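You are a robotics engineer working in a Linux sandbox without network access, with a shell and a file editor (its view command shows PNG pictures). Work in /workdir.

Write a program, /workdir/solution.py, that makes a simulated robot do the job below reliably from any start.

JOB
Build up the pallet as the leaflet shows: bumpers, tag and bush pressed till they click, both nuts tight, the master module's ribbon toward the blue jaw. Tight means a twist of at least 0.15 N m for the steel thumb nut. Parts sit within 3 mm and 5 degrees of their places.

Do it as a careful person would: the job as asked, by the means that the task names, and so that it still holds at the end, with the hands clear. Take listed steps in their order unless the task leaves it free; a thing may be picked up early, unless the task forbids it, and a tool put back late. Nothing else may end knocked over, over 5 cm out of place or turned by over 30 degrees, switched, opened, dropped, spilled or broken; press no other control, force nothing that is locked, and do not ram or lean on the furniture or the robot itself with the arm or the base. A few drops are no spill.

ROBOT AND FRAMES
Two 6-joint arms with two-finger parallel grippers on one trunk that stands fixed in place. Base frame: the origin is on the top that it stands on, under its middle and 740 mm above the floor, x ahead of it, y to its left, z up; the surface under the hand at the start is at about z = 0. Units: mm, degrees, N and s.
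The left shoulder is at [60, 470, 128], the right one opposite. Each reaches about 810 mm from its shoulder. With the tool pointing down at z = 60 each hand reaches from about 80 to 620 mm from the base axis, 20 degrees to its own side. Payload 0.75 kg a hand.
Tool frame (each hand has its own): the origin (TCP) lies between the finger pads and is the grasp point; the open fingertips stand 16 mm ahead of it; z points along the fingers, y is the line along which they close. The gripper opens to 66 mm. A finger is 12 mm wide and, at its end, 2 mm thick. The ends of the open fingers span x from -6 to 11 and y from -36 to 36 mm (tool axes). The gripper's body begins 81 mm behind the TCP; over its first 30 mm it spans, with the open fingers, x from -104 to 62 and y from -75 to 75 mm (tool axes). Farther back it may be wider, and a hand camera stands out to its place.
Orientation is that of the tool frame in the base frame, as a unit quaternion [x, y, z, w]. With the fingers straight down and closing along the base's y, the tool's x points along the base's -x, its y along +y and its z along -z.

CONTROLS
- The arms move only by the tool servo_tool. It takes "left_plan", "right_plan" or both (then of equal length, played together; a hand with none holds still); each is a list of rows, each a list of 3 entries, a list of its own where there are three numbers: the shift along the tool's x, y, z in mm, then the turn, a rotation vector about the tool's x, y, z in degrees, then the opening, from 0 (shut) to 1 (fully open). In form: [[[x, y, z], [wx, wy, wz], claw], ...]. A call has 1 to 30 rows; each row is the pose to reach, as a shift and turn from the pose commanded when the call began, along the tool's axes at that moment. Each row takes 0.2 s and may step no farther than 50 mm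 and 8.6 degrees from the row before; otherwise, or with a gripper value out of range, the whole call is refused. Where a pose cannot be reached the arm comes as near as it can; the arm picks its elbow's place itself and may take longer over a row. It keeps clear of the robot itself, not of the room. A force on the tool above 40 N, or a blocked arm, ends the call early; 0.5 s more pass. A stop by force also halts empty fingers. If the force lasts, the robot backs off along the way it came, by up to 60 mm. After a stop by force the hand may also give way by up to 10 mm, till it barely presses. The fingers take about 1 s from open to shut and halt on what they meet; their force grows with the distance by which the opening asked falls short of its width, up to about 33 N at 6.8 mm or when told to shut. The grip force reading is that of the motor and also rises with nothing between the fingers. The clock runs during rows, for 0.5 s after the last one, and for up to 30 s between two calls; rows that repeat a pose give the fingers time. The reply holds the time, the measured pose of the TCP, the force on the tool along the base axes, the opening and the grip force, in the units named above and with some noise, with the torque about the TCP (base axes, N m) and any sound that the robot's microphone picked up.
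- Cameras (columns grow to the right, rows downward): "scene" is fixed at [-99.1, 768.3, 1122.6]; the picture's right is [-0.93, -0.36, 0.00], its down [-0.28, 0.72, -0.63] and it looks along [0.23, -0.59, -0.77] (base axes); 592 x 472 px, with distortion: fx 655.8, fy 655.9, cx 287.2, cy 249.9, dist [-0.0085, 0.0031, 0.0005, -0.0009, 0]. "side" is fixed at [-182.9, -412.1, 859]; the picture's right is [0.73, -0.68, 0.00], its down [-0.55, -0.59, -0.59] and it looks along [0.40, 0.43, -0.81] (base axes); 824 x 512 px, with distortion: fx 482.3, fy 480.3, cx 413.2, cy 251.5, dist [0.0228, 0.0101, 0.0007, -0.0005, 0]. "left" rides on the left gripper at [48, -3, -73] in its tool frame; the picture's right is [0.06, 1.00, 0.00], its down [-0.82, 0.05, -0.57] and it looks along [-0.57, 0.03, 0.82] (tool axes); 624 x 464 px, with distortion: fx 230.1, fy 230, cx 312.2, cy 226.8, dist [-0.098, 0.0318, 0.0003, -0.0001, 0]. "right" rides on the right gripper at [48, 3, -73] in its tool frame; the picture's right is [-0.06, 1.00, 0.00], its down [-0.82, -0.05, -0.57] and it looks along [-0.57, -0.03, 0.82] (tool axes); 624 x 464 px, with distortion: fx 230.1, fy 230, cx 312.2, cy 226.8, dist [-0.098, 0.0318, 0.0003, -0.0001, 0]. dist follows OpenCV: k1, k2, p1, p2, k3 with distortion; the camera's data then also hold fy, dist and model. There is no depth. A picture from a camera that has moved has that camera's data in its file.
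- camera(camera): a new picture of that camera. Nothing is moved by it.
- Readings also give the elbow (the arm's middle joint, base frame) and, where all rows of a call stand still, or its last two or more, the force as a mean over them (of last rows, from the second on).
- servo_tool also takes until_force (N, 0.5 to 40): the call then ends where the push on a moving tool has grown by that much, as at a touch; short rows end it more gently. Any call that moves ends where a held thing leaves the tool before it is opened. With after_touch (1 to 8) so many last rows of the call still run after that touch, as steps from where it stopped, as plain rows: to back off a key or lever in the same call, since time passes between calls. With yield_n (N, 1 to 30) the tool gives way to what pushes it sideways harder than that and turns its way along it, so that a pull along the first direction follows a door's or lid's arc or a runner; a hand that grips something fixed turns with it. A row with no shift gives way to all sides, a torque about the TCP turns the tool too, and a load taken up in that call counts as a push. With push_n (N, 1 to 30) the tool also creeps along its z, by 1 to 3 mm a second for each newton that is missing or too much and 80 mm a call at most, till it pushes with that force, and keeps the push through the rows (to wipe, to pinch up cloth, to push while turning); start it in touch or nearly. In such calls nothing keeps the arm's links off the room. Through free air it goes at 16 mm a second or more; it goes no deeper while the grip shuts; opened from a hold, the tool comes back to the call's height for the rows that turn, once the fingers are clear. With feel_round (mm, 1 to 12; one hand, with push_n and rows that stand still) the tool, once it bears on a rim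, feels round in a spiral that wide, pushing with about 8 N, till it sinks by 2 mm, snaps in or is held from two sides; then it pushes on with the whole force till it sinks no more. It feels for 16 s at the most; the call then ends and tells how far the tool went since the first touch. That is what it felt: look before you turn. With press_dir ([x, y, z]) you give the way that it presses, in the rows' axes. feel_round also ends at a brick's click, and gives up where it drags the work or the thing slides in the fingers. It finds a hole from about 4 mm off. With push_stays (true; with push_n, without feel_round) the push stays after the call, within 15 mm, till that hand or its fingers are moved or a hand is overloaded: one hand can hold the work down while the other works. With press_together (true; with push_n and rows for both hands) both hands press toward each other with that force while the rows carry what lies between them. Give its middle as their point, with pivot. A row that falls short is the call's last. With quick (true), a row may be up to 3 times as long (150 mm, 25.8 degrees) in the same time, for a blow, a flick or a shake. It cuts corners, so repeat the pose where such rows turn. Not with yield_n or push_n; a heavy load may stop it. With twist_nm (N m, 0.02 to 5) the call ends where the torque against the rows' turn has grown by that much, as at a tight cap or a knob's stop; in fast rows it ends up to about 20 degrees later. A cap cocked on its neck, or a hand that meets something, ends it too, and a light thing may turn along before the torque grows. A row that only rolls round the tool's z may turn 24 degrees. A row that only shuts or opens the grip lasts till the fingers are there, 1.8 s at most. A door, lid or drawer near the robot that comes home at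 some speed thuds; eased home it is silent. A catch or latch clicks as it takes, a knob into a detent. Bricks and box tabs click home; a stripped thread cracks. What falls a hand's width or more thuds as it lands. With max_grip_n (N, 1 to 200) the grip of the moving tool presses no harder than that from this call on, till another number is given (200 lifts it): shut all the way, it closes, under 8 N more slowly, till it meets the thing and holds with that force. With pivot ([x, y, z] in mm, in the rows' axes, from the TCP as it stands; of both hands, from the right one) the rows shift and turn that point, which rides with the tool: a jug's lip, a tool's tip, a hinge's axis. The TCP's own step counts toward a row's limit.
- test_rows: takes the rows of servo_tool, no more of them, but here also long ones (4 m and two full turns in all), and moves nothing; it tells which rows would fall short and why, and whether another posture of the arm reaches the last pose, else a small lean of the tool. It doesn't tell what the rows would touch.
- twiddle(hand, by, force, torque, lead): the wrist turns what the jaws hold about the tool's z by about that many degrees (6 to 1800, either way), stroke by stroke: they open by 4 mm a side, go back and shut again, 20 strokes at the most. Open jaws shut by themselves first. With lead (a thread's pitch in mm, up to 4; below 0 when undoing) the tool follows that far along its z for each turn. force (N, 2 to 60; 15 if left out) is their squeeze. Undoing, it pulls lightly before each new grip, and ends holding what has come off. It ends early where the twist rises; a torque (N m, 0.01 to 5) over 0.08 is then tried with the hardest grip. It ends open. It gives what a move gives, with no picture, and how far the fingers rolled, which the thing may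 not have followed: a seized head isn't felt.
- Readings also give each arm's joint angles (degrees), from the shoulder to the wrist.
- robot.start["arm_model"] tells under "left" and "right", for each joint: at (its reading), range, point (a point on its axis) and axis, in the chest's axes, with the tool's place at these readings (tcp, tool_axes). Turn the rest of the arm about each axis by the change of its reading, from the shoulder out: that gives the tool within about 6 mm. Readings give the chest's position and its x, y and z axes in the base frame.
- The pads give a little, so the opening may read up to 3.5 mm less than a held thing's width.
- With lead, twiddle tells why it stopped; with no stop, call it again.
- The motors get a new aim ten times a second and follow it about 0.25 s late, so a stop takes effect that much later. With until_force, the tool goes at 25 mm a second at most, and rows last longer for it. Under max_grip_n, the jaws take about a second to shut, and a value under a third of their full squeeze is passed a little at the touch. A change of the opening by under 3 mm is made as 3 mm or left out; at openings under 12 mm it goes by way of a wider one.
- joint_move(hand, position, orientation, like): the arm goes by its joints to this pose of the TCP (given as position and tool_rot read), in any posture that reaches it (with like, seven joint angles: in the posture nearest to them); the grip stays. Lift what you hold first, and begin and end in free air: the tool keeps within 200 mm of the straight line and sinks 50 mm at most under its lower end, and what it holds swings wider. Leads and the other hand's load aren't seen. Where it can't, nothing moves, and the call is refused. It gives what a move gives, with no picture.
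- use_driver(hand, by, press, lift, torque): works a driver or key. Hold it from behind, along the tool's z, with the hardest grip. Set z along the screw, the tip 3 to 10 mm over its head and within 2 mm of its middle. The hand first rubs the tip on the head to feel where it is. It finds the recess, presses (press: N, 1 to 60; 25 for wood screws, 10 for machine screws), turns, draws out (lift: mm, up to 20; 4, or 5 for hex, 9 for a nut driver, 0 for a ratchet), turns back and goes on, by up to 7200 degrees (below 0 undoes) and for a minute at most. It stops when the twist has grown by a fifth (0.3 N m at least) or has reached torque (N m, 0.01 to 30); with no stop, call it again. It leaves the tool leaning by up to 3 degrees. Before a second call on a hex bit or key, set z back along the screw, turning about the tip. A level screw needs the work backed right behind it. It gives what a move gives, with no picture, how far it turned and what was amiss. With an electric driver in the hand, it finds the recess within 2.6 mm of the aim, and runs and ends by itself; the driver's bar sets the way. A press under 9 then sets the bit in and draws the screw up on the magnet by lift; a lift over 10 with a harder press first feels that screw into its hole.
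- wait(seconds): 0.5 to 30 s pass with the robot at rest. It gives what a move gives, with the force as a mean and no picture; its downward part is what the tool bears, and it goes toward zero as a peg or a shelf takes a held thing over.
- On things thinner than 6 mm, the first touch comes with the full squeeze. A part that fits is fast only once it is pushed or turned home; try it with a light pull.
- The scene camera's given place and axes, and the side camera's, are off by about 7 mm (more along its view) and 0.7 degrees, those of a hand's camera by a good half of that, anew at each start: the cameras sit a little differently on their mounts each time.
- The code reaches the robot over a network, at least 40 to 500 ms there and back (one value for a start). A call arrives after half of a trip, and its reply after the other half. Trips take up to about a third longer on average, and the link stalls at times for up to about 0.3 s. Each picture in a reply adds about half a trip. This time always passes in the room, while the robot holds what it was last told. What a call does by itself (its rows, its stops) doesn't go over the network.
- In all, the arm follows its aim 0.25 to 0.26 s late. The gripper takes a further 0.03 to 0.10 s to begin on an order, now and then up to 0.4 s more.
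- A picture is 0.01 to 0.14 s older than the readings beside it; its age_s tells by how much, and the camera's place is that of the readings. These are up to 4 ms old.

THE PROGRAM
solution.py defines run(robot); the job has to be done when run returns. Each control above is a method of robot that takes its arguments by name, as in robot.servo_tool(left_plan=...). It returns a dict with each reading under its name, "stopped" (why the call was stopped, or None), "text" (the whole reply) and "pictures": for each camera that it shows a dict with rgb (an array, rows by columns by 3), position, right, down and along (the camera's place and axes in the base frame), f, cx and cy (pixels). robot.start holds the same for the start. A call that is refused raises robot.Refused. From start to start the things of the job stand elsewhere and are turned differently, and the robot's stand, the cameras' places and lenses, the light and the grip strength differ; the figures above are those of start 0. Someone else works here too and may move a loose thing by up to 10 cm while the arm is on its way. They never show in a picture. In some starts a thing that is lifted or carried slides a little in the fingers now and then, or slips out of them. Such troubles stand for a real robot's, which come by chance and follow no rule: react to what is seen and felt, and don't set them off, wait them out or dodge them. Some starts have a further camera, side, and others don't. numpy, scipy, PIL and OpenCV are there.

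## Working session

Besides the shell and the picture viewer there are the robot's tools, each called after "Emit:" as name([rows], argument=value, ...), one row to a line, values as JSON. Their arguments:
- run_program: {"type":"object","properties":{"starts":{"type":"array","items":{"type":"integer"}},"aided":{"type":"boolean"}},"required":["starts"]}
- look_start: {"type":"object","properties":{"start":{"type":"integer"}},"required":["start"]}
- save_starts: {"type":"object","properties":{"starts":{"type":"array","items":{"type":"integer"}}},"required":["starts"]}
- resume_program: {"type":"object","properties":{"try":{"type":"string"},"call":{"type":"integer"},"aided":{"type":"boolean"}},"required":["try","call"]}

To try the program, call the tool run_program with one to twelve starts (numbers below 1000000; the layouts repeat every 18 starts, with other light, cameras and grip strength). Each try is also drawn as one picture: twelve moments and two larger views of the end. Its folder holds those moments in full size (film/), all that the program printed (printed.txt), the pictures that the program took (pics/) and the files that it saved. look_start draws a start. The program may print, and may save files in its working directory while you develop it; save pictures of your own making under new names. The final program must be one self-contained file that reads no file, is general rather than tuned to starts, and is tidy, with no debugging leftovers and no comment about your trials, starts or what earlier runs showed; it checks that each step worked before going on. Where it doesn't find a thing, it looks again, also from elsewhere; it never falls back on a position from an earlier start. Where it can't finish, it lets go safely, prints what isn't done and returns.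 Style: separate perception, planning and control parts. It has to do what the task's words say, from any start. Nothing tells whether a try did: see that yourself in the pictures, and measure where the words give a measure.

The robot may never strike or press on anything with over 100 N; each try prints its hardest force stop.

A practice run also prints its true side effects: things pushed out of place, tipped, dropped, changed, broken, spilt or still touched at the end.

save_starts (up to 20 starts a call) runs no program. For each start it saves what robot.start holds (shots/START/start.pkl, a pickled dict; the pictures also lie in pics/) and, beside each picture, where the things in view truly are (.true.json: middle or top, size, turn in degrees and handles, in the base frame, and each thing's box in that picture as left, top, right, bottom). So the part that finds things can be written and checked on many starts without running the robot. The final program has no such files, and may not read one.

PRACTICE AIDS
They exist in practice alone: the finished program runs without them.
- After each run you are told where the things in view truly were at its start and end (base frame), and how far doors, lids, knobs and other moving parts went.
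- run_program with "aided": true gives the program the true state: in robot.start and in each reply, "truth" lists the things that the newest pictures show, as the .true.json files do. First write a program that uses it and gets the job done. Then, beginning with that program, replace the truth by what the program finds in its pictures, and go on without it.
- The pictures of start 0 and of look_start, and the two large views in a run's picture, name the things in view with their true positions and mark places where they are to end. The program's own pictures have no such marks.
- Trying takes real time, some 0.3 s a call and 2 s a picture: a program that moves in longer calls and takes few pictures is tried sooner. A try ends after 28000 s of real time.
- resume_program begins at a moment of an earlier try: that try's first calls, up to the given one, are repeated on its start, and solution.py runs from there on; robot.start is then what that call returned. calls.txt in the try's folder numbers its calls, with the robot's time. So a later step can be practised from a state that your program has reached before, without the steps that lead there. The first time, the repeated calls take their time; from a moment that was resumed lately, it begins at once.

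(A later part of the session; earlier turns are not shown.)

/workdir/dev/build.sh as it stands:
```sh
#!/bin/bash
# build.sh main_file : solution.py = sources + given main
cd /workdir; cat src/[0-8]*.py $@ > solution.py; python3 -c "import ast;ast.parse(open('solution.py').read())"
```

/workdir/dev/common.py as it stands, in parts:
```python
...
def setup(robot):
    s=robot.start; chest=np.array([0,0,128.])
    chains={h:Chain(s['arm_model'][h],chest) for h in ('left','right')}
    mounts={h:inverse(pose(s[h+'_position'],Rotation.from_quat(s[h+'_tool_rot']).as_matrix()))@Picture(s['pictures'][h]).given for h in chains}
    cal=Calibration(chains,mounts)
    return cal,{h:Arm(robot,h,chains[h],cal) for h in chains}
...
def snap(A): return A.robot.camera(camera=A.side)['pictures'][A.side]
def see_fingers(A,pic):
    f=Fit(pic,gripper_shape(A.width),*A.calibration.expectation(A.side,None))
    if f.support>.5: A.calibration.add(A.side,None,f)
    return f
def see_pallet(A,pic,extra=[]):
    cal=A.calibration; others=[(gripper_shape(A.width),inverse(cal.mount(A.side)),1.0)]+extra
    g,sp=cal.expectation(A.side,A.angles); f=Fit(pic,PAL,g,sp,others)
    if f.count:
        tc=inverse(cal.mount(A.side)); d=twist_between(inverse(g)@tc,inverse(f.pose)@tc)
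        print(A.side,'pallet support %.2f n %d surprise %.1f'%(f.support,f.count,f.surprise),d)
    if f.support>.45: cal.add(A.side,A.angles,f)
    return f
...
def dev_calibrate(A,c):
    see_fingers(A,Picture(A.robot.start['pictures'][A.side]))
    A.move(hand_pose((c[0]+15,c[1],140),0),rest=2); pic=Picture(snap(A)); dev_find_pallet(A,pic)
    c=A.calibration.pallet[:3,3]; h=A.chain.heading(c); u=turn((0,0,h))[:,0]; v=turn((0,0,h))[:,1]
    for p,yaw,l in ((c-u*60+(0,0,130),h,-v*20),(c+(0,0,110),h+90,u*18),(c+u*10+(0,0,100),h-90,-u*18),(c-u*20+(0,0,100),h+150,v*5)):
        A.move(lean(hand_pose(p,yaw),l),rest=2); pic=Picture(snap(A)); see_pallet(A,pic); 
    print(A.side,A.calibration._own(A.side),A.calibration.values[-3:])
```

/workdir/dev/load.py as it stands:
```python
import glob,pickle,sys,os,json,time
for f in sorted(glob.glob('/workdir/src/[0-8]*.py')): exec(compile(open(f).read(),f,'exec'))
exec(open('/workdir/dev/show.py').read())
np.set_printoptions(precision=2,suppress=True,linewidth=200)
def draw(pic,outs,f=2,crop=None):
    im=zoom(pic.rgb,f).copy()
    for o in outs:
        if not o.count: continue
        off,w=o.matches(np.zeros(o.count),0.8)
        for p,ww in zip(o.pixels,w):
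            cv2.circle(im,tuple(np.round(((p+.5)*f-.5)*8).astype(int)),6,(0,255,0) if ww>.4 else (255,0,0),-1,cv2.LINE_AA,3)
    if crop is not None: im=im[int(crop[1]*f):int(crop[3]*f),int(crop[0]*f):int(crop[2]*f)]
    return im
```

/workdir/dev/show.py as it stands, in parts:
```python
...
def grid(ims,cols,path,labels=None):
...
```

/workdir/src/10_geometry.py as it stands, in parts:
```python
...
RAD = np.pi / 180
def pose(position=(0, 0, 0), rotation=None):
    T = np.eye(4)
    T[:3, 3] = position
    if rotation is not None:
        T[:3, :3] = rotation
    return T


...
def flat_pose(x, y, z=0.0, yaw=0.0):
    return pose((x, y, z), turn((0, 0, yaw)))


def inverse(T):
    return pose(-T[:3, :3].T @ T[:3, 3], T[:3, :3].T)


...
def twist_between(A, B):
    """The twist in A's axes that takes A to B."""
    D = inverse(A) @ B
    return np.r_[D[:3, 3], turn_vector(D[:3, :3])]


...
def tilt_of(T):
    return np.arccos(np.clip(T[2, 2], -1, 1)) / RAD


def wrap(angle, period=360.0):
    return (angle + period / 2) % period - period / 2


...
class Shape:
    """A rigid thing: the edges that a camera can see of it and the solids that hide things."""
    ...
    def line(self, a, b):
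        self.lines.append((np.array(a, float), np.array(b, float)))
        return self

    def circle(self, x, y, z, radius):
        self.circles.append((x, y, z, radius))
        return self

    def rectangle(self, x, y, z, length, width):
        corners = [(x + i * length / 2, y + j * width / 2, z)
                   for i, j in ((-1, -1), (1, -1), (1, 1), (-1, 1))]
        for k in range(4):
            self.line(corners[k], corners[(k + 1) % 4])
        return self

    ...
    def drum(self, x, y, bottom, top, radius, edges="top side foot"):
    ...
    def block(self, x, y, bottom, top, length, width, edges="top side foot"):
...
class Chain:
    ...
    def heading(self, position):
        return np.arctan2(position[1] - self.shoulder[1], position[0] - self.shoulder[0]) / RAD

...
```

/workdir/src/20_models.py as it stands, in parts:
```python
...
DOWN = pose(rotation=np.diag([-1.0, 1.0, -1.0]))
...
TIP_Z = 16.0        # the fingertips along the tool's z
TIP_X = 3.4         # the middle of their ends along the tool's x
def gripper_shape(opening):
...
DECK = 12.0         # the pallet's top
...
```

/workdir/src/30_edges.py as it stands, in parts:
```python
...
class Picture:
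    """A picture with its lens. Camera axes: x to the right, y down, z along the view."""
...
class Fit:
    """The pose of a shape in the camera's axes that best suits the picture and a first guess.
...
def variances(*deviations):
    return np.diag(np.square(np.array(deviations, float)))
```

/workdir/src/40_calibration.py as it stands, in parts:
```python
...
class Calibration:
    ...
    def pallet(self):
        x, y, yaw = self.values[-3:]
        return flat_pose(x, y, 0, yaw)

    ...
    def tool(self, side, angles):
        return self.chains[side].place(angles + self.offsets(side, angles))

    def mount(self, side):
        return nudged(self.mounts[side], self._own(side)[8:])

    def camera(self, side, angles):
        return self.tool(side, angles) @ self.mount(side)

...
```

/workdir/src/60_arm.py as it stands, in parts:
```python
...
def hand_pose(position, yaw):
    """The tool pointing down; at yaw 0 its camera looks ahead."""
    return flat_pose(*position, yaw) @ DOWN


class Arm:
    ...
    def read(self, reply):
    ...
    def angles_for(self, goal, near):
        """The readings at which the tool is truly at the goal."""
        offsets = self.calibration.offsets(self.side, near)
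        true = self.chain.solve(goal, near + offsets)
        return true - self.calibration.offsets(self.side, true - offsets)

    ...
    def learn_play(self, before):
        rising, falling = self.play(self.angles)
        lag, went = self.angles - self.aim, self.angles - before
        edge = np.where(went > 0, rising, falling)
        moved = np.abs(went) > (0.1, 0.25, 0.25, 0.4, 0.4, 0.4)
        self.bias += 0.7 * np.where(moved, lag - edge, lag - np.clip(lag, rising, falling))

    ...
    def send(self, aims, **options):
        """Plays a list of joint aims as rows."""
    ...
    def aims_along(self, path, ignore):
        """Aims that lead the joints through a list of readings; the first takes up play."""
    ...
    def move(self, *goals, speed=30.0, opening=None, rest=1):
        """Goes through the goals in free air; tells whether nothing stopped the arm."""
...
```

View /tmp/left.png

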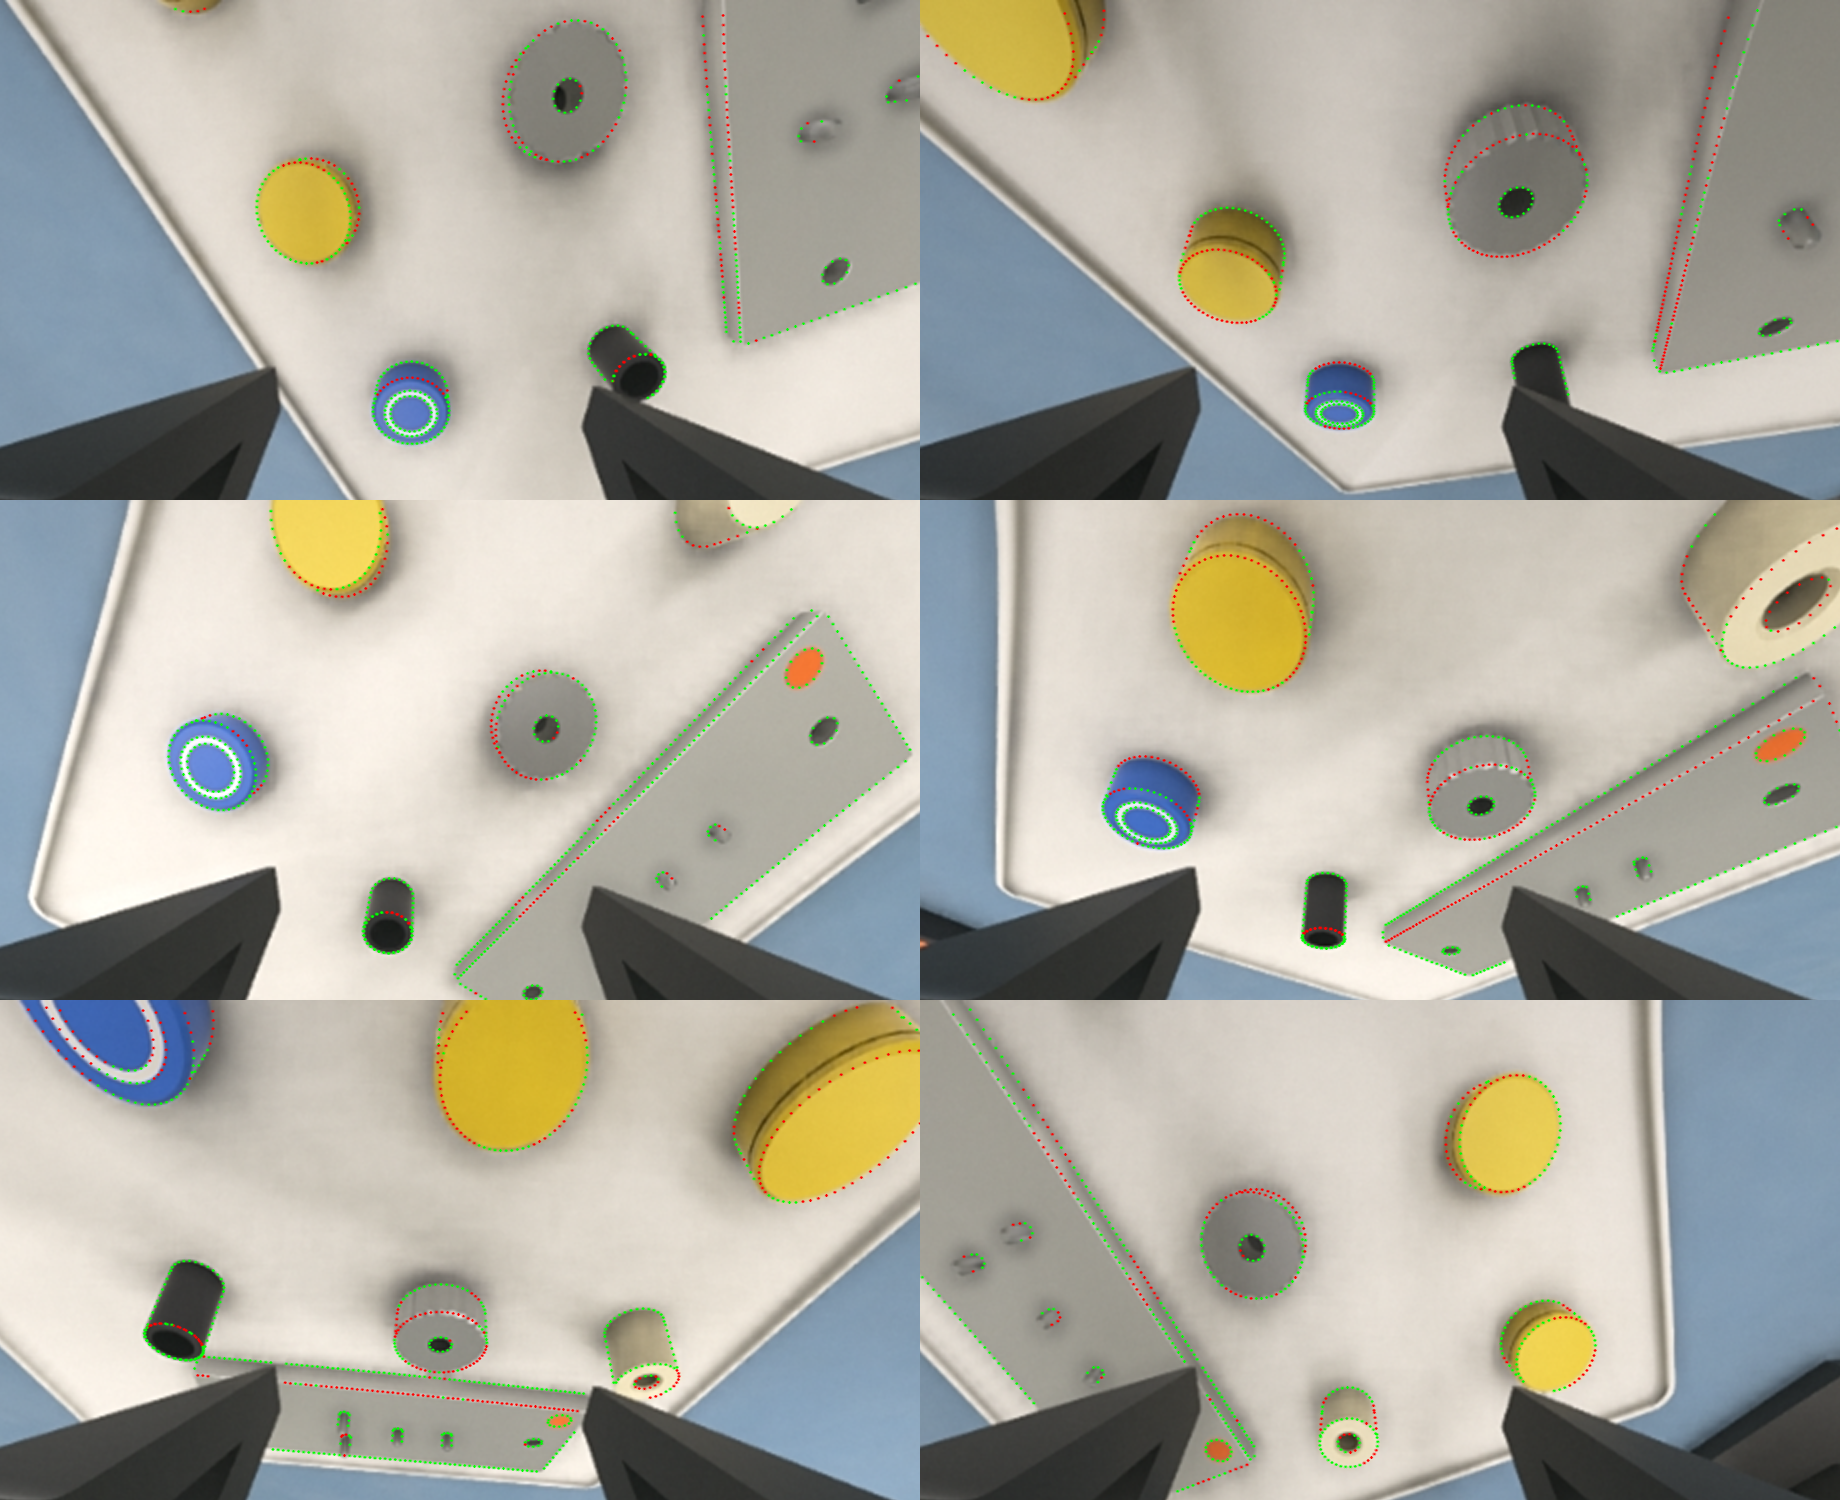

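```bash
cd /workdir; cat > src/25_parts.py <<'E'


def insert_shape():
    shape = Shape().block(0, 0, 0, 9.8, 44, 32, "foot").rectangle(0, 0, 13.5, 44, 32)
    for i in (1, -1):
        shape.block(20 * i, 0, 0, 13.3, 4, 32, "").block(0, 14 * i, 0, 13.3, 44, 4, "")
        shape.circle(10 * i, 0, 9.8, 2.5)
        for j in (1, -1):
            shape.line((22 * i, 16 * j, 0), (22 * i, 16 * j, 13.5))
    return shape


def plate_shape():
    shape = Shape().block(0, 0, 0, 8, 142, 54).circle(-62, -19, 8, 4.4)
    for x, y in ((-21.75, 0), (-1.75, 0), (19.25, 9), (19.25, -9)):
        shape.drum(x, y, 8, 17, 2, "")
    return shape.circle(58, 0, 8, 3.5).circle(-58, 0, 8, 3.5)


def module_shape():
    shape = Shape().block(0, 0, 0, 2.6, 33.8, 21.8, "foot").block(0, 0, 2.6, 11, 32, 20)
    shape.drum(3.8, 0, 11, 15, 8, "").drum(3.8, 0, 15, 26.3, 4.8, "top")
    shape.block(11, 0, 11, 25, 7, 4, "").block(-10.5, 4.5, 11, 12, 11, 9, "")
    return shape.rectangle(-10, -5, 11, 10, 8)


class Kind:
    """A kind of part. `period` is the turn after which it looks the same (0: it is round).
    `grips` lists the hand's yaws in its axes with the widths between the fingers there, and
    `hold` is the height of the fingertips above its foot."""

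    def __init__(self, name, shape, height, period, grips, hold):
        self.name, self.shape, self.height = name, shape, height
        self.period, self.grips, self.hold = period, grips, hold


BUMPER = Kind("corner bumper", Shape().drum(0, 0, 0, 12.9, 11.9, "side foot").circle(0, 0, 12.9, 11.9)
              .drum(0, 0, 12.9, 14, 11, "top"), 14, 0, {0: 24}, 3.5)
TARGET = Kind("switch target", Shape().block(0, 0, 0, 11.9, 30, 14).circle(9, 0, 11.9, 2.5)
              .circle(-9, 0, 11.9, 2.5), 12, 180, {0: 14, 180: 14}, 3)
TAG = Kind("data tag", Shape().drum(0, 0, 0, 12, 11.9).circle(0, 0, 13, 8.1)
           .circle(0, 0, 13, 6.3), 13, 0, {0: 24}, 5.5)
BUSH = Kind("sleeve bush", Shape().drum(0, 0, 0, 14, 10.85).circle(0, 0, 14, 9.1), 14, 0,
            {0: 22}, 5.5)
PILLAR = Kind("spacer pillar", Shape().drum(0, 0, 0, 20, 8.9).circle(0, 0, 20, 3.3), 20, 0,
              {0: 18}, 5)
PLATE = Kind("nest plate", plate_shape(), 17, 360, {0: 54, 180: 54}, 1.5)
NUT = Kind("steel thumb nut", Shape().drum(0, 0, 4.5, 15, 12.3).circle(0, 0, 15, 3.1), 15, 0,
           {0: 26}, 4)
JAW = Kind("jaw block", Shape().block(0, 0, 0, 20.8, 15, 30).circle(0, 9, 20.8, 2.5)
           .circle(0, -9, 20.8, 2.5), 21, 180, {0: 30, 180: 30}, 6)
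INSERT = Kind("nest insert", insert_shape(), 14, 180, {0: 32, 180: 32}, 3)
MODULE = Kind("master module", module_shape(), 27, 360, {0: 20, 180: 20}, 5.5)
SLEEVE = Kind("lens sleeve", Shape().drum(0, 0, 0, 22.5, 7.35), 23, 0, {0: 15}, 13)
KINDS = (BUMPER, TARGET, TAG, BUSH, PILLAR, PLATE, NUT, JAW, INSERT, MODULE, SLEEVE)
E
cat >> dev/common.py <<'E'
class Logged:
    def __init__(s,robot): s.r=robot; s.start=robot.start; s.Refused=robot.Refused; s.log=[]; s.tag=''
    def __getattr__(s,n):
        f=getattr(s.r,n)
        def g(**k):
            r=f(**k); s.log.append(dict(call=n,args=k,reply=r,tag=s.tag)); return r
        return g
    def note(s,**k): s.log[-1].update(k)
    def save(s): pickle.dump(s.log,open('log.pkl','wb'))
def things(r):
    t=r['truth']; return t['things'] if isinstance(t,dict) else t
def spread_in(T,cov_world_axes):
    R=np.kron(np.eye(2),T[:3,:3]); return R.T@cov_world_axes@R
def see_part(A,pic,kind,W,cov,extra=[]):
    cal=A.calibration; cam=cal.camera(A.side,A.angles)
    f=Fit(pic,kind.shape,inverse(cam)@W,cov,[(gripper_shape(A.width),inverse(cal.mount(A.side)),1.0)]+extra)
    W2=cam@f.pose; print('  see',kind.name,'sup %.2f n %d'%(f.support,f.count),twist_between(W,W2),np.sqrt(np.diag(f.spread)) if f.count else '')
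    return W2,(f.spread if f.count else cov)+variances(.2,.2,.2,.1,.1,.1)
def extra_keys(r):
    return {k:v for k,v in r.items() if not k.startswith(('left_','right_','chest','left j','right j')) and k not in('text','pictures','truth','time') and v is not None}
def fine(A,goal,steps=(2.0,1,.45,.15,0),show=True):
    """slanted monotonic approach"""
    q=A.angles_for(goal,A.angles); d=q-A.angles_for(pose((0,0,14))@goal,q)
    m=np.array([.45,.8,.8,.8,.8,.8]); d=np.where(d<0,-1,1)*np.maximum(np.abs(d),m)
    for k,s in enumerate(steps):
        tgt=q-s*d; before=A.angles
        if k==0: A.move(A.calibration.tool(A.side,tgt))
        else:
            A.send([A.aim+np.where((tgt-A.angles)*d>0,tgt-A.angles,0)]*2 if k>1 else A.aims_along([tgt],0.01)+A.aims_along([tgt],0.01)[-1:]); 
        A.robot.note(q=A.angles,aim=A.aim,tgt=tgt)
        if show and k: print('   fine',s,A.tool[:3,3]-A.calibration.tool(A.side,tgt)[:3,3],A.angles-tgt)
    A.learn_play(q-d)
E
cat > dev/exp8.py <<'E'
def run(robot):
    robot=Logged(robot)
    try: main(robot)
    finally: robot.save()
def main(robot):
    cal,arms=setup(robot); truth=things(robot.start)
    A=arms['left']; B=arms['right']; c=np.array([265,0,0.])
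    dev_calibrate(A,c)
    rng=np.random.default_rng(1); robot.tag='fine'
    for k in range(4):
        goal=hand_pose(cal.pallet[:3,3]+(rng.uniform(-60,30),rng.uniform(-10,60),70),rng.uniform(-60,60))
        fine(A,goal)
        for i in range(2):
            A.read(robot.wait(seconds=1)); robot.note(q=A.angles,aim=A.aim); print('   wait',A.tool[:3,3]-goal[:3,3])
    bs=[t for t in truth if t['name']=='corner bumper' and t['centre'][1]>0]
    for t,seat,off in zip(bs,((-66,66),(-66,-66)),(0,1.5)):
        robot.tag='pick'; K=BUMPER
        W=flat_pose(*t['centre'][:2],4,0); cov=variances(8,8,2,.7,.7,.1); yaw=20
        grasp=lambda W: flat_pose(*W[:3,3],yaw)@pose((TIP_X,0,K.hold+TIP_Z))@DOWN
        A.move(pose((0,0,120))@A.tool); A.move(pose((0,0,120))@grasp(W),pose((0,0,70))@grasp(W),opening=42,rest=2)
        W,cov=see_part(A,Picture(snap(A)),K,W,cov)
        A.move(pose((0,0,22))@grasp(W),rest=2); W,cov=see_part(A,Picture(snap(A)),K,W,cov)
        A.move(grasp(W),speed=10); print('at grasp',twist_between(grasp(W),A.tool))
        A.opening=0; A.send([A.aim]*2); print('closed',A.width,A.grip_force,twist_between(grasp(W),A.tool))
        H=inverse(A.tool)@W; H[1,3]=0
        A.move(pose((0,0,90))@A.tool); robot.tag='place'
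        S=cal.pallet@pose((*seat,DECK)); yaw=np.arctan2(*(S[:2,3]-cal.pallet[:2,3])[::-1])/RAD
        if abs(wrap(yaw-A.chain.heading(S[:3,3])))>160: yaw+=25
        def goal(h): 
            T=hand_pose((0,0,0),yaw); return pose((cal.pallet@pose((seat[0]+off,seat[1],DECK+h)))[:3,3]-(T@H)[:3,3])@T
        A.move(goal(80),goal(40),rest=2)
        pic=Picture(snap(A)); see_fingers(A,pic); W,cov=see_part(A,pic,K,A.tool@H,variances(1,1,1,2,2,.1)); H=inverse(A.tool)@W; print('in hand',H[:3,3],tilt_of(H@DOWN))
        see_pallet(A,pic,[(K.shape,inverse(cal.mount(A.side))@H,1.5)])
        fine(A,goal(10.5))
        pic=Picture(snap(A)); see_pallet(A,pic,[(K.shape,inverse(cal.mount(A.side))@H,1.5)])
        rel=lambda: (inverse(cal.pallet@pose((*seat,DECK)))@A.tool@H)[:3,3]
        print('above',rel()); robot.tag='press'
        q0=A.angles_for(goal(10.5),A.angles); a0=A.aim
        for h in (7,4,1,-2,-6,-10,-14,-18,-22,-26,-30):
            ok=A.send([a0+A.angles_for(goal(h),q0)-q0]*2); robot.note(q=A.angles,aim=A.aim)
            print(h,rel(),'tilt %.1f'%tilt_of(A.tool@DOWN),A.force,A.width,extra_keys(A.reply))
            if not ok or 'click' in A.reply['text']: break
        snap(A); A.send([a0+A.angles_for(goal(2),q0)-q0]*2); print('eased',rel(),A.force)
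        A.opening=34; A.send([A.aim]*2); snap(A); A.move(pose((0,0,40))@A.tool); snap(A)
        print([t for t in things(robot.log[-1]['reply']) if t['name']=='corner bumper'])
E
dev/build.sh dev/common.py dev/exp8.py
```

```text
(no output)
```

Emit:
run_program(starts=[0], aided=true)

```text
start 0: the program ran to its end; ended at 150 s after 106 calls; force stops 2, the hardest at 47 N; side effects: none; picture: runs/008_start0/film.png
truly, at the start (base frame, mm): switch target middle [201.0, -188.0, 10.0], turned 17.0 degrees; spacer pillar middle [269.0, 376.0, 14.0], turned -70.0 degrees; spacer pillar middle [249.0, -346.0, 14.0], turned -73.0 degrees; nest plate middle [352.0, 331.0, 13.0], turned -70.0 degrees; nest insert middle [269.0, -183.0, 11.0], turned -73.0 degrees; jaw block middle [290.0, -249.0, 15.0], turned -73.0 degrees; master module middle [310.0, -313.0, 18.0], turned 107.0 degrees; lens sleeve middle [313.0, 254.0, 16.0], turned -70.0 degrees; corner bumper middle [208.0, 354.0, 11.0], turned -70.0 degrees; corner bumper middle [187.0, -365.0, 11.0], turned -73.0 degrees; corner bumper middle [228.0, 299.0, 11.0], turned -70.0 degrees; corner bumper middle [170.0, -309.0, 11.0], turned -73.0 degrees; steel thumb nut middle [289.0, 320.0, 12.0], turned -70.0 degrees; steel thumb nut middle [232.0, -288.0, 12.0], turned -73.0 degrees; data tag middle [249.0, 241.0, 11.0], turned -70.0 degrees; sleeve bush middle [152.0, -250.0, 11.0], turned -73.0 degrees
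truly, at the end (base frame, mm): switch target middle [201.0, -188.0, 10.0], turned 17.0 degrees; spacer pillar middle [269.0, 376.0, 14.0], turned -70.0 degrees; spacer pillar middle [249.0, -346.0, 14.0], turned -73.0 degrees; nest plate middle [352.0, 331.0, 13.0], turned -70.0 degrees; nest insert middle [269.0, -183.0, 11.0], turned -73.0 degrees; jaw block middle [290.0, -249.0, 15.0], turned -73.0 degrees; master module middle [310.0, -313.0, 18.0], turned 107.0 degrees; lens sleeve middle [313.0, 254.0, 16.0], turned -70.0 degrees; corner bumper middle [341.0, 67.0, 21.0], turned -31.0 degrees; corner bumper middle [187.0, -365.0, 11.0], turned -73.0 degrees; corner bumper middle [209.0, 69.0, 22.0], turned 50.0 degrees; corner bumper middle [170.0, -309.0, 11.0], turned -73.0 degrees; steel thumb nut middle [289.0, 320.0, 12.0], turned -70.0 degrees; steel thumb nut middle [232.0, -288.0, 12.0], turned -73.0 degrees; data tag middle [249.0, 241.0, 11.0], turned -70.0 degrees; sleeve bush middle [152.0, -250.0, 11.0], turned -73.0 degrees
n hand [ 4.14  0.03 19.99] 0.3955852863089687
left pallet support 0.93 n 251 surprise 2.5 [-0.39  0.06  1.01  0.17 -0.11 -0.26]
   fine 1 [-0.09  3.14  0.25] [-0.16 -0.49  0.72  0.04 -0.18 -0.3 ]
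   fine 0.45 [-1.09  1.28 -2.46] [ 0.04  0.25  0.12  0.08  0.15 -0.02]
   fine 0.15 [ 0.43 -1.01  0.53] [ 0.03  0.06 -0.21 -0.07  0.02  0.33]
   fine 0 [ 1.36 -0.76  0.56] [-0.15  0.   -0.13  0.04 -0.13  0.2 ]
left pallet support 0.91 n 285 surprise 1.6 [ 0.07  0.07  0.22  0.14 -0.02 -0.2 ]
above [ 2.36  1.38 10.95]
7 [2.66 1.42 9.05] tilt 0.2 [-0.2 -0.8 10.8] 22.9 {'stops so far': '1, the hardest at 47 N'}
4 [3.39 1.97 8.62] tilt 0.5 [-1.3  1.5 11.3] 22.9 {'stops so far': '1, the hardest at 47 N'}
1 [4.22 2.69 7.39] tilt 1.0 [ 0.7 -2.1 12.7] 22.9 {'stops so far': '1, the hardest at 47 N'}
-2 [5.01 3.51 6.05] tilt 1.2 [-1.1  0.7 15.9] 22.9 {'stops so far': '1, the hardest at 47 N'}
-6 [5.47 4.37 4.4 ] tilt 1.4 [ 0.   0.7 21.7] 22.9 {'stops so far': '1, the hardest at 47 N'}
-10 [5.85 4.6  3.24] tilt 1.6 [ 0.9  0.4 23.3] 22.9 {'stops so far': '1, the hardest at 47 N'}
-14 [6.01 4.78 2.88] tilt 1.7 [-0.5  5.1 24.9] 22.9 {'stops so far': '1, the hardest at 47 N'}
-18 [6.79 5.06 1.1 ] tilt 2.2 [-0.6  4.  24.5] 22.9 {'stops so far': '1, the hardest at 47 N'}
-22 [ 7.18  5.5  -0.59] tilt 2.4 [-1.9  3.8 26.8] 22.9 {'stops so far': '1, the hardest at 47 N'}
-26 [ 7.34  6.12 -3.3 ] tilt 2.5 [-1.   4.9 31.4] 22.6 {'stops so far': '1, the hardest at 47 N'}
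-30 [ 7.43  6.12 -3.11] tilt 2.6 [-0.9  0.5  2.7] 22.6 {'stopped': 'stopped in row 2 (left hand): the force on the tool passed its limit at 41 N (the readings are from after the stop); the commanded pose is now the measured one', 'stops so far': '2, the hardest at 47 N', 'stopped in row 2 (left hand)': 'the force on the tool passed its limit at 41 N (the readings are from after the stop); the commanded pose is now the measured one'}
eased [ 1.77  4.94 -1.98] [ 1.6  0.1 -2.2]
[{'name': 'corner bumper', 'centre': [341.0, 67.0, 21.0], 'size': [24.0, 24.0, 14.0], 'yaw': -31.0, 'tilt': 0, 'foot_top_z': [14.0, 28.0]}, {'name': 'corner bumper', 'centre': [187.0, -365.0, 11.0], 'size': [24.0, 24.0, 14.0], 'yaw': -73.0, 'tilt': 0, 'foot_top_z': [4.0, 18.0]}, {'name': 'corner bumper', 'centre': [209.0, 69.0, 22.0], 'size': [24.0, 24.0, 14.0], 'yaw': 50.0, 'tilt': 0, 'foot_top_z': [15.0, 29.0]}, {'name': 'corner bumper', 'centre': [170.0, -309.0, 11.0], 'size': [24.0, 24.0, 14.0], 'yaw': -73.0, 'tilt': 0, 'foot_top_z': [4.0, 18.0]}]
```

```bash
cd /workdir; cut -c1-200 runs/008_start0/printed.txt | head -68
```

```text
found pallet 0.9435947830259238 319
left pallet support 0.80 n 442 surprise 1.3 [-0.09 -0.92  0.55 -0.22 -0.23 -0.  ]
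left pallet support 0.89 n 360 surprise 1.5 [-0.34  0.22 -0.41 -0.09 -0.13 -0.18]
left pallet support 0.87 n 370 surprise 2.4 [ 0.11  0.66 -0.7   0.11 -0.17  0.29]
left pallet support 0.95 n 313 surprise 1.3 [-0.3  -0.07  0.45  0.11 -0.08 -0.09]
left [ 1.38  0.93 -0.68 -5.97 -1.98 -0.09 -0.28  0.28 -2.53 -2.78  2.51 -0.02  0.13  0.  ] [287.44   4.32 -89.34]
   fine 1 [-0.62  0.46 -3.57] [-0.01  0.26  0.29  0.11 -0.29 -0.29]
   fine 0.45 [1.05 0.69 0.83] [-0.04  0.17 -0.44 -0.28  0.65  0.16]
   fine 0.15 [-0.34 -1.56  0.99] [ 0.08 -0.01 -0.18  0.12 -0.07 -0.01]
   fine 0 [-0.12 -0.25  0.29] [ 0.03 -0.12  0.14 -0.01 -0.22  0.04]
   wait [-0.21  0.34 -0.54]
   wait [-0.39  0.62 -1.03]
   fine 1 [-0.77  0.48  0.68] [ 0.09 -0.07 -0.01 -0.11  0.26  0.19]
   fine 0.45 [-0.68  1.33 -0.91] [-0.1  -0.3   0.7   0.25 -0.41 -0.19]
   fine 0.15 [ 0.1   1.69 -2.81] [-0.11  0.15  0.28  0.02 -0.   -0.13]
   fine 0 [-0.    1.44 -1.74] [-0.06  0.22 -0.05 -0.03  0.37 -0.12]
   wait [-0.32  1.14 -1.83]
   wait [-0.44  0.64 -1.83]
   fine 1 [ 0.76 -1.31  0.78] [ 0.02  0.15 -0.41 -0.06  0.07  0.32]
   fine 0.45 [-0.77 -0.63  0.11] [ 0.09 -0.06  0.08  0.05 -0.15 -0.01]
   fine 0.15 [-0.81  0.67 -3.35] [-0.03  0.4  -0.04  0.19  0.22 -0.16]
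   fine 0 [ 0.25  0.46 -2.68] [-0.08  0.26  0.08  0.09 -0.1  -0.27]
   wait [-0.06  0.68 -3.2 ]
   wait [-0.46  0.9  -4.19]
   fine 1 [-0.11 -1.64 -1.96] [ 0.13  0.56 -0.5  -0.09  0.2   0.38]
   fine 0.45 [-0.2   0.86 -1.29] [-0.11  0.09  0.12  0.23  0.05 -0.15]
   fine 0.15 [-0.05  0.24 -0.13] [-0.   -0.18  0.31 -0.   -0.36 -0.05]
   fine 0 [ 0.11  0.76 -0.36] [-0.   -0.05  0.16 -0.11 -0.04 -0.02]
   wait [-0.56  0.66 -1.08]
   wait [-0.78  0.73 -1.3 ]
  see corner bumper sup 0.65 n 104 [ 9.71  5.46 -0.02  0.14 -0.25 -0.  ] [0.24 0.16 0.75 0.47 0.5  0.1 ]
  see corner bumper sup 0.66 n 148 [-0.06 -0.33 -0.15  0.38  0.1  -0.  ] [0.14 0.08 0.34 0.27 0.32 0.14]
at grasp [-0.04  1.07  0.95 -0.15  0.16 -0.09]
closed 22.9 32.9 [ 0.12  1.25  1.53 -0.12  0.16 -0.1 ]
  see corner bumper sup 0.84 n 159 [-0.34  0.01 -0.33 -0.22  1.45 -0.  ] [0.13 0.07 0.22 0.21 0.24 0.1 ]
in hand [ 3.54  0.13 18.3 ] 1.135742288531497
left pallet support 0.93 n 235 surprise 2.1 [ 0.54  0.37 -0.38  0.25  0.02  0.09]
   fine 1 [-1.93  0.89  1.14] [ 0.08 -0.38  0.43  0.09  0.04 -0.17]
   fine 0.45 [0.81 0.54 0.25] [-0.01  0.03 -0.11 -0.27  0.13  0.28]
   fine 0.15 [ 0.1  -0.07 -0.86] [-0.01  0.32 -0.38  0.02  0.42  0.1 ]
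   fine 0 [-0.05 -0.02 -1.98] [-0.01  0.17  0.11  0.05 -0.24 -0.08]
left pallet support 0.88 n 232 surprise 1.4 [-0.31 -0.39 -0.13  0.13  0.06 -0.04]
above [0.12 0.2  8.62]
7 [1.02 0.44 7.03] tilt 0.3 [ 1.9 -1.1  5.6] 22.6 {}
4 [ 0.5  -0.23  3.21] tilt 0.3 [ 1.3 -1.5  3.8] 22.6 {}
1 [ 0.77 -0.24  1.83] tilt 0.3 [ 2.1 -0.9  9.9] 22.6 {}
-2 [ 0.87 -0.35  1.63] tilt 0.4 [ 1.3 -0.5 15.9] 22.6 {}
-6 [ 0.37 -0.28  0.45] tilt 0.4 [-2.   4.2 17.4] 22.6 {'heard': 'snap'}
-10 [ 0.52 -0.3   0.17] tilt 0.5 [-2.5  6.6 24. ] 22.6 {}
-14 [ 0.97 -0.62 -1.61] tilt 0.8 [-4.2  5.9 22.8] 22.6 {}
-18 [ 0.96 -0.63 -1.8 ] tilt 0.8 [-7.3 10.7 27.5] 22.3 {}
-22 [ 1.07 -0.55 -1.81] tilt 0.9 [-8.4 13.3 34.6] 22.3 {}
-26 [ 1.09 -0.45 -1.66] tilt 1.2 [ 2.5 -5.   3.1] 22.3 {'stopped': 'stopped in row 2 (left hand): the force on the tool passed its limit at 47 N (the readings are from after the stop); the commanded p
eased [ 1.02 -0.46 -1.83] [-6.9 10.7 13.4]
[{'name': 'corner bumper', 'centre': [341.0, 65.0, 21.0], 'size': [24.0, 24.0, 14.0], 'yaw': -30.0, 'tilt': 0, 'foot_top_z': [14.0, 28.0]}, {'name': 'corner bumper', 'centre': [187.0, -365.0, 11.0], '
  see corner bumper sup 0.64 n 104 [10.37  4.64  0.71 -0.13 -0.53 -0.  ] [0.25 0.15 0.73 0.48 0.49 0.1 ]
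  see corner bumper sup 0.62 n 150 [-0.12  0.07  0.05  0.07 -0.29 -0.  ] [0.13 0.08 0.33 0.29 0.32 0.14]
at grasp [-0.83 -0.39 -0.98 -0.1   0.2   0.01]
closed 22.9 33.1 [-0.52  0.24  0.01 -0.08  0.2   0.02]
  see corner bumper sup 0.70 n 162 [-0.3  -0.07 -0.48  0.14  0.64 -0.  ] [0.12 0.07 0.23 0.25 0.29 0.1 ]
in hand [ 4.14  0.03 19.99] 0.3955852863089687
left pallet support 0.93 n 251 surprise 2.5 [-0.39  0.06  1.01  0.17 -0.11 -0.26]
   fine 1 [-0.09  3.14  0.25] [-0.16 -0.49  0.72  0.04 -0.18 -0.3 ]
   fine 0.45 [-1.09  1.28 -2.46] [ 0.04  0.25  0.12  0.08  0.15 -0.02]
   fine 0.15 [ 0.43 -1.01  0.53] [ 0.03  0.06 -0.21 -0.07  0.02  0.33]
   fine 0 [ 1.36 -0.76  0.56] [-0.15  0.   -0.13  0.04 -0.13  0.2 ]
left pallet support 0.91 n 285 surprise 1.6 [ 0.07  0.07  0.22  0.14 -0.02 -0.2 ]
above [ 2.36  1.38 10.95]
```

```bash
cd /workdir; cat > /tmp/a.py <<'E'
exec(open('dev/load.py').read())
L=pickle.load(open('runs/008_start0/log.pkl','rb'))
P=[(i,e) for i,e in enumerate(L) if e['call']=='camera' and e['tag'] in('pick','place','press')]
grid([e['reply']['pictures']['left']['rgb'][:300,112:512] for i,e in P],5,'/tmp/z.png',[f"{i} {e['tag']}" for i,e in P])
print(L[-6]['reply']['text'][:1500])
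E
python3 /tmp/a.py
```

```text
taken
```

View /tmp/z.png

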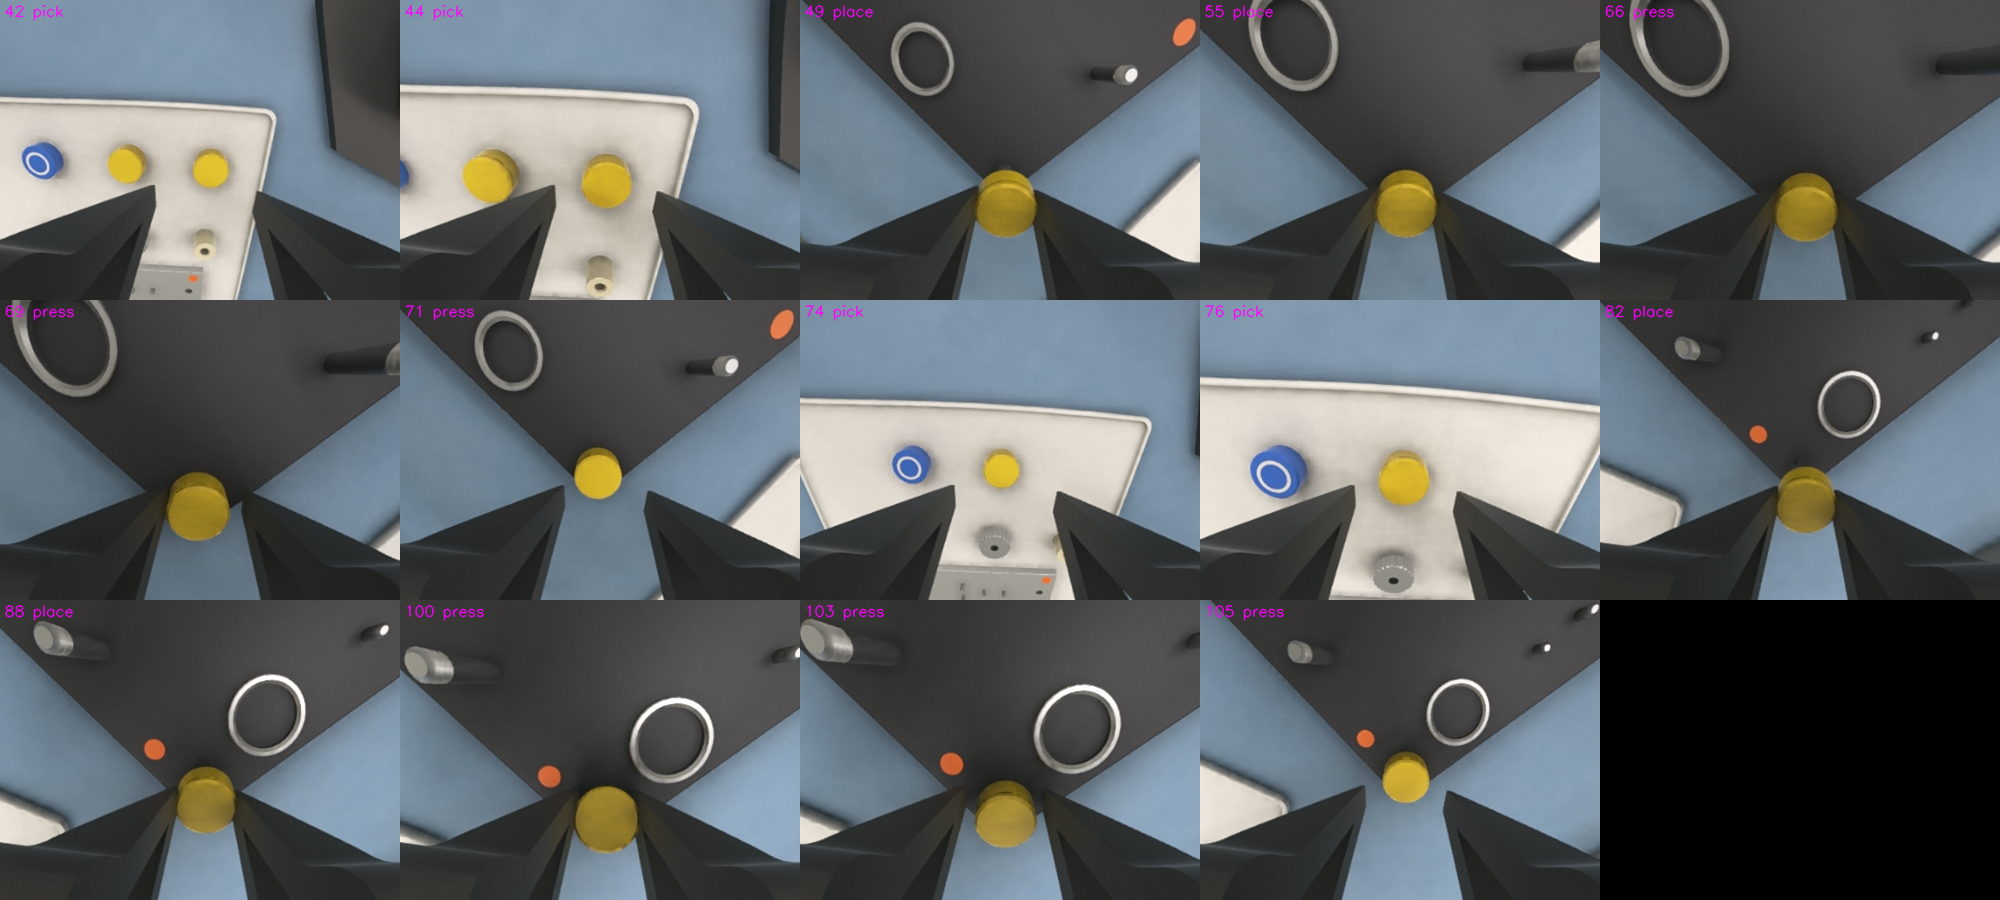

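```bash
cd /workdir; cat > /tmp/a.py <<'E'
exec(open('dev/load.py').read())
L=pickle.load(open('runs/008_start0/log.pkl','rb'))
prev=None
for i,e in enumerate(L[:66]):
    if 'q' in e:
        r=e['reply']; print(i,e['call'][:5],'%.1f'%r['time'],'lag',e['q']-e['aim'],'daim',(e['aim']-prev['aim']) if prev else '',np.array(r['left_wrist_force']))
        prev=e
print(L[60]['reply']['text'])
E
python3 /tmp/a.py | cut -c1-900
```

```text
12 servo 34.4 lag [ 0.28  1.07 -0.11 -0.2  -0.    0.4 ] daim  [ 5.6 -9.8  0.4]
13 servo 35.6 lag [-0.08 -1.01  0.09 -0.27 -0.14  0.11] daim [ 0.72  3.6   1.15  1.18 -1.91 -0.81] [-1.5  0.8  1. ]
14 servo 36.6 lag [-0.12 -0.84 -0.35 -0.55  0.51  0.26] daim [ 0.25  0.23  0.46  0.33 -0.96 -0.15] [ 1.4 -1.1  1.8]
15 servo 37.6 lag [-0.05 -0.85 -0.54 -0.43  0.44  0.25] daim [ 0.17  0.1   0.85  0.52 -1.33 -0.4 ] [ 1.7 -1.4  4.1]
16 servo 38.7 lag [-0.03 -0.97 -0.4  -0.44  0.21  0.29] daim [ 0.    0.15  0.39  0.   -0.27 -0.11] [ 1.5 -1.8  3.8]
17 wait 40.3 lag [-0.06 -0.93 -0.3  -0.43  0.21  0.27] daim [0. 0. 0. 0. 0. 0.] [ 0.6 -1.7  3.4]
18 wait 41.9 lag [-0.05 -0.9  -0.24 -0.43  0.21  0.27] daim [0. 0. 0. 0. 0. 0.] [ 0.1 -1.3  2.6]
19 servo 44.1 lag [ 0.1  -0.87  0.8   0.07 -0.42 -0.33] daim [ -2.81  10.22 -24.21  -1.97  13.48  33.91] [-6.5 10.5 -2.2]
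20 servo 45.3 lag [-0.09 -0.98 -0.24 -0.46  0.41  0.37] daim [ 0.91  0.68  2.48  1.1  -2.75 -1.11] [ 2.  -2.9  3.9]
21 servo 46.4 lag [-0.18 -1.28  0.46 -0.21  0.    0.18] daim [ 0.16  0.51  0.9   0.55 -1.5  -0.63] [-1.2  0.3  1.5]
22 servo 47.4 lag [-0.29 -1.13  0.52 -0.2   0.    0.06] daim [ 0.23  0.54  0.    0.   -0.26 -0.05] [-3.3  5.4 -0.3]
23 servo 48.4 lag [-0.36 -0.94  0.43 -0.23  0.37 -0.06] daim [ 0.18  0.    0.    0.1  -0.34  0.  ] [-2.9  5.6  0.2]
24 wait 50.0 lag [-0.31 -0.93  0.42 -0.24  0.35 -0.04] daim [0. 0. 0. 0. 0. 0.] [-2.3  5.6  0.1]
25 wait 51.6 lag [-0.28 -0.92  0.41 -0.2   0.25 -0.03] daim [0. 0. 0. 0. 0. 0.] [-2.   3.9  0.5]
26 servo 53.2 lag [-0.04  1.46 -0.24 -0.09 -0.21 -0.47] daim [-0.52 -6.96  1.49 -1.91  2.84 17.95] [  6.4 -11.5   0.5]
27 servo 54.5 lag [-0.33 -0.99 -0.51 -0.47  0.4   0.31] daim [ 0.83  3.68  1.87  1.32 -2.81 -1.23] [ 1.6 -2.2  3.7]
28 servo 55.5 lag [-0.24 -1.05 -0.43 -0.42  0.25  0.3 ] daim [ 0.23  0.29  1.25  0.5  -1.29 -0.76] [ 0.7 -2.6  4. ]
29 servo 56.5 lag [-0.27 -0.65 -0.47 -0.23  0.47  0.14] daim [ 0.04  0.3   0.38  0.19 -0.52 -0.23] [-2.3  2.8  1.4]
30 servo 57.6 lag [-0.35 -0.67 -0.39 -0.22  0.37 -0.09] daim [ 0.1   0.    0.27  0.   -0.55  0.  ] [ 1.9 -3.6  3.1]
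31 wait 59.2 lag [-0.35 -0.66 -0.3  -0.17  0.34 -0.1 ] daim [0. 0. 0. 0. 0. 0.] [ 2.2 -2.3  2.8]
32 wait 60.8 lag [-0.32 -0.61 -0.21 -0.18  0.3  -0.09] daim [0. 0. 0. 0. 0. 0.] [ 1.2 -1.1  2.5]
33 servo 62.4 lag [-0.11  1.03 -0.   -0.2  -0.02 -0.14] daim [  5.71 -14.59  14.33  -2.    -2.36   7.45] [ 5.1 -9.8  1.1]
34 servo 63.6 lag [-0.05 -0.66 -0.59 -0.58  0.29  0.57] daim [ 0.28  3.73  1.14  1.39 -2.01 -1.52] [ 1.5 -1.8  3.8]
35 servo 64.7 lag [-0.16 -0.62 -0.47 -0.35  0.34  0.42] daim [ 0.12  0.    1.24  0.53 -1.45 -0.82] [ 1.  -3.7  3.8]
36 servo 65.7 lag [-0.17 -0.8  -0.16 -0.36 -0.02  0.37] daim [ 0.25  0.19  0.29  0.01 -0.73 -0.09] [ 0.7 -1.7  3. ]
37 servo 66.7 lag [-0.17 -0.85 -0.11 -0.47 -0.04  0.35] daim [ 0.07  0.32  0.    0.12  0.   -0.07] [-0.7  0.8  1.9]
38 wait 68.3 lag [-0.09 -0.76 -0.11 -0.45 -0.03  0.38] daim [0. 0. 0. 0. 0. 0.] [-0.1  2.6  1.1]
39 wait 69.9 lag [-0.05 -0.73 -0.11 -0.5   0.01  0.36] daim [0. 0. 0. 0. 0. 0.] [-0.9  2.5  0.8]
50 servo 88.0 lag [ 0.07 -0.92 -0.2   0.21 -0.16 -0.39] daim [-15.94   7.52 -12.18  -2.17   4.83  28.56] [-2.   0.7  0.5]
51 servo 89.2 lag [-0.19 -1.3   0.24 -0.07 -0.05 -0.09] daim [ 0.76  0.97  1.18  1.2  -2.1  -1.2 ] [ 0.9 -1.   2.8]
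52 servo 90.2 lag [-0.2  -1.26  0.13 -0.34  0.08  0.19] daim [ 0.17  0.91  0.2   0.35 -1.21 -0.27] [ 1.4 -1.2  3.6]
53 servo 91.2 lag [-0.21 -0.94 -0.25 -0.32  0.5   0.3 ] daim [ 0.15  0.26  0.45  0.51 -0.77 -0.52] [ 1.6 -1.1  1.9]
54 servo 92.2 lag [-0.22 -0.95 -0.14 -0.27  0.26  0.21] daim [ 0.08  0.    0.56  0.1  -0.74 -0.22] [ 2.9 -3.3  0.9]
56 servo 93.5 lag [-0.22 -1.09 -0.3  -0.17  0.33  0.12] daim [ 0.    0.26  0.27  0.   -0.52 -0.  ] [ 1.9 -1.1  5.6]
57 servo 94.5 lag [-0.22 -1.11 -0.08 -0.12  0.23  0.04] daim [ 0.    0.22  0.22  0.   -0.44 -0.  ] [ 1.3 -1.5  3.8]
58 servo 95.6 lag [-0.19 -1.29 -0.1  -0.14  0.29  0.04] daim [ 0.    0.23  0.21  0.   -0.44 -0.  ] [ 2.1 -0.9  9.9]
59 servo 96.6 lag [-0.17 -1.54 -0.24 -0.13  0.63  0.04] daim [ 0.    0.23  0.21  0.   -0.44 -0.  ] [ 1.3 -0.5 15.9]
60 servo 97.6 lag [-0.21 -1.82 -0.31 -0.16  0.99 -0.1 ] daim [ 0.    0.32  0.27  0.   -0.58 -0.  ] [-2.   4.2 17.4]
61 servo 98.6 lag [-0.2  -2.22 -0.38 -0.14  1.28 -0.21] daim [ 0.    0.32  0.26  0.   -0.58 -0.  ] [-2.5  6.6 24. ]
62 servo 99.6 lag [-0.17 -2.59 -0.18 -0.06  1.16 -0.07] daim [ 0.    0.33  0.24  0.   -0.57 -0.  ] [-4.2  5.9 22.8]
63 servo 100.7 lag [-0.17 -2.9  -0.42 -0.06  1.72 -0.07] daim [ 0.    0.34  0.23  0.   -0.57 -0.  ] [-7.3 10.7 27.5]
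64 servo 101.7 lag [-0.17 -3.27 -0.59 -0.06  2.19 -0.07] daim [ 0.    0.34  0.22  0.   -0.56 -0.  ] [-8.4 13.3 34.6]
65 servo 102.6 lag [-0.02  1.35  0.36  0.01 -0.03 -0.03] daim [-0.17 -4.82 -0.64 -0.05  1.8  -0.19] [ 2.5 -5.   3.1]
time: 97.6
left_position: [343.8, 75.5, 35.7]
left_tool_rot: [-0.414, 0.909, 0.001, -0.052]
left_wrist_force: [-2.0, 4.2, 17.4]
left_torque: [0.25, 0.18, -0.02]
left_gripper_width: 22.6
left_gripper_force: 32.9
left_joint angles: [51.9, 32.9, 0.0, 79.3, 6.2, 69.4, 98.6]
left_elbow: [191.0, 302.0, 348.1]
right_position: [307.6, -283.8, 282.1]
right_tool_rot: [0.0, 1.0, -0.001, -0.004]
right_wrist_force: [0.2, 0.3, -0.4]
right_torque: [0.02, -0.01, 0.0]
right_gripper_width: 66.0
right_gripper_force: 0.0
right_joint angles: [36.8, -8.4, 0.0, 89.2, 0.2, 99.6, 36.9]
right_elbow: [71.9, -460.9, 434.2]
left joints allow a turn about the tool's z of: [270.0, -70.0]
chest position: [0.1, 0.1, 127.9]
chest axes: [[1.0, 0.0, 0.0002], [0.0, 1.0, 0.0], [-0.0002, 0.0, 1.0]]
heard: snap
```

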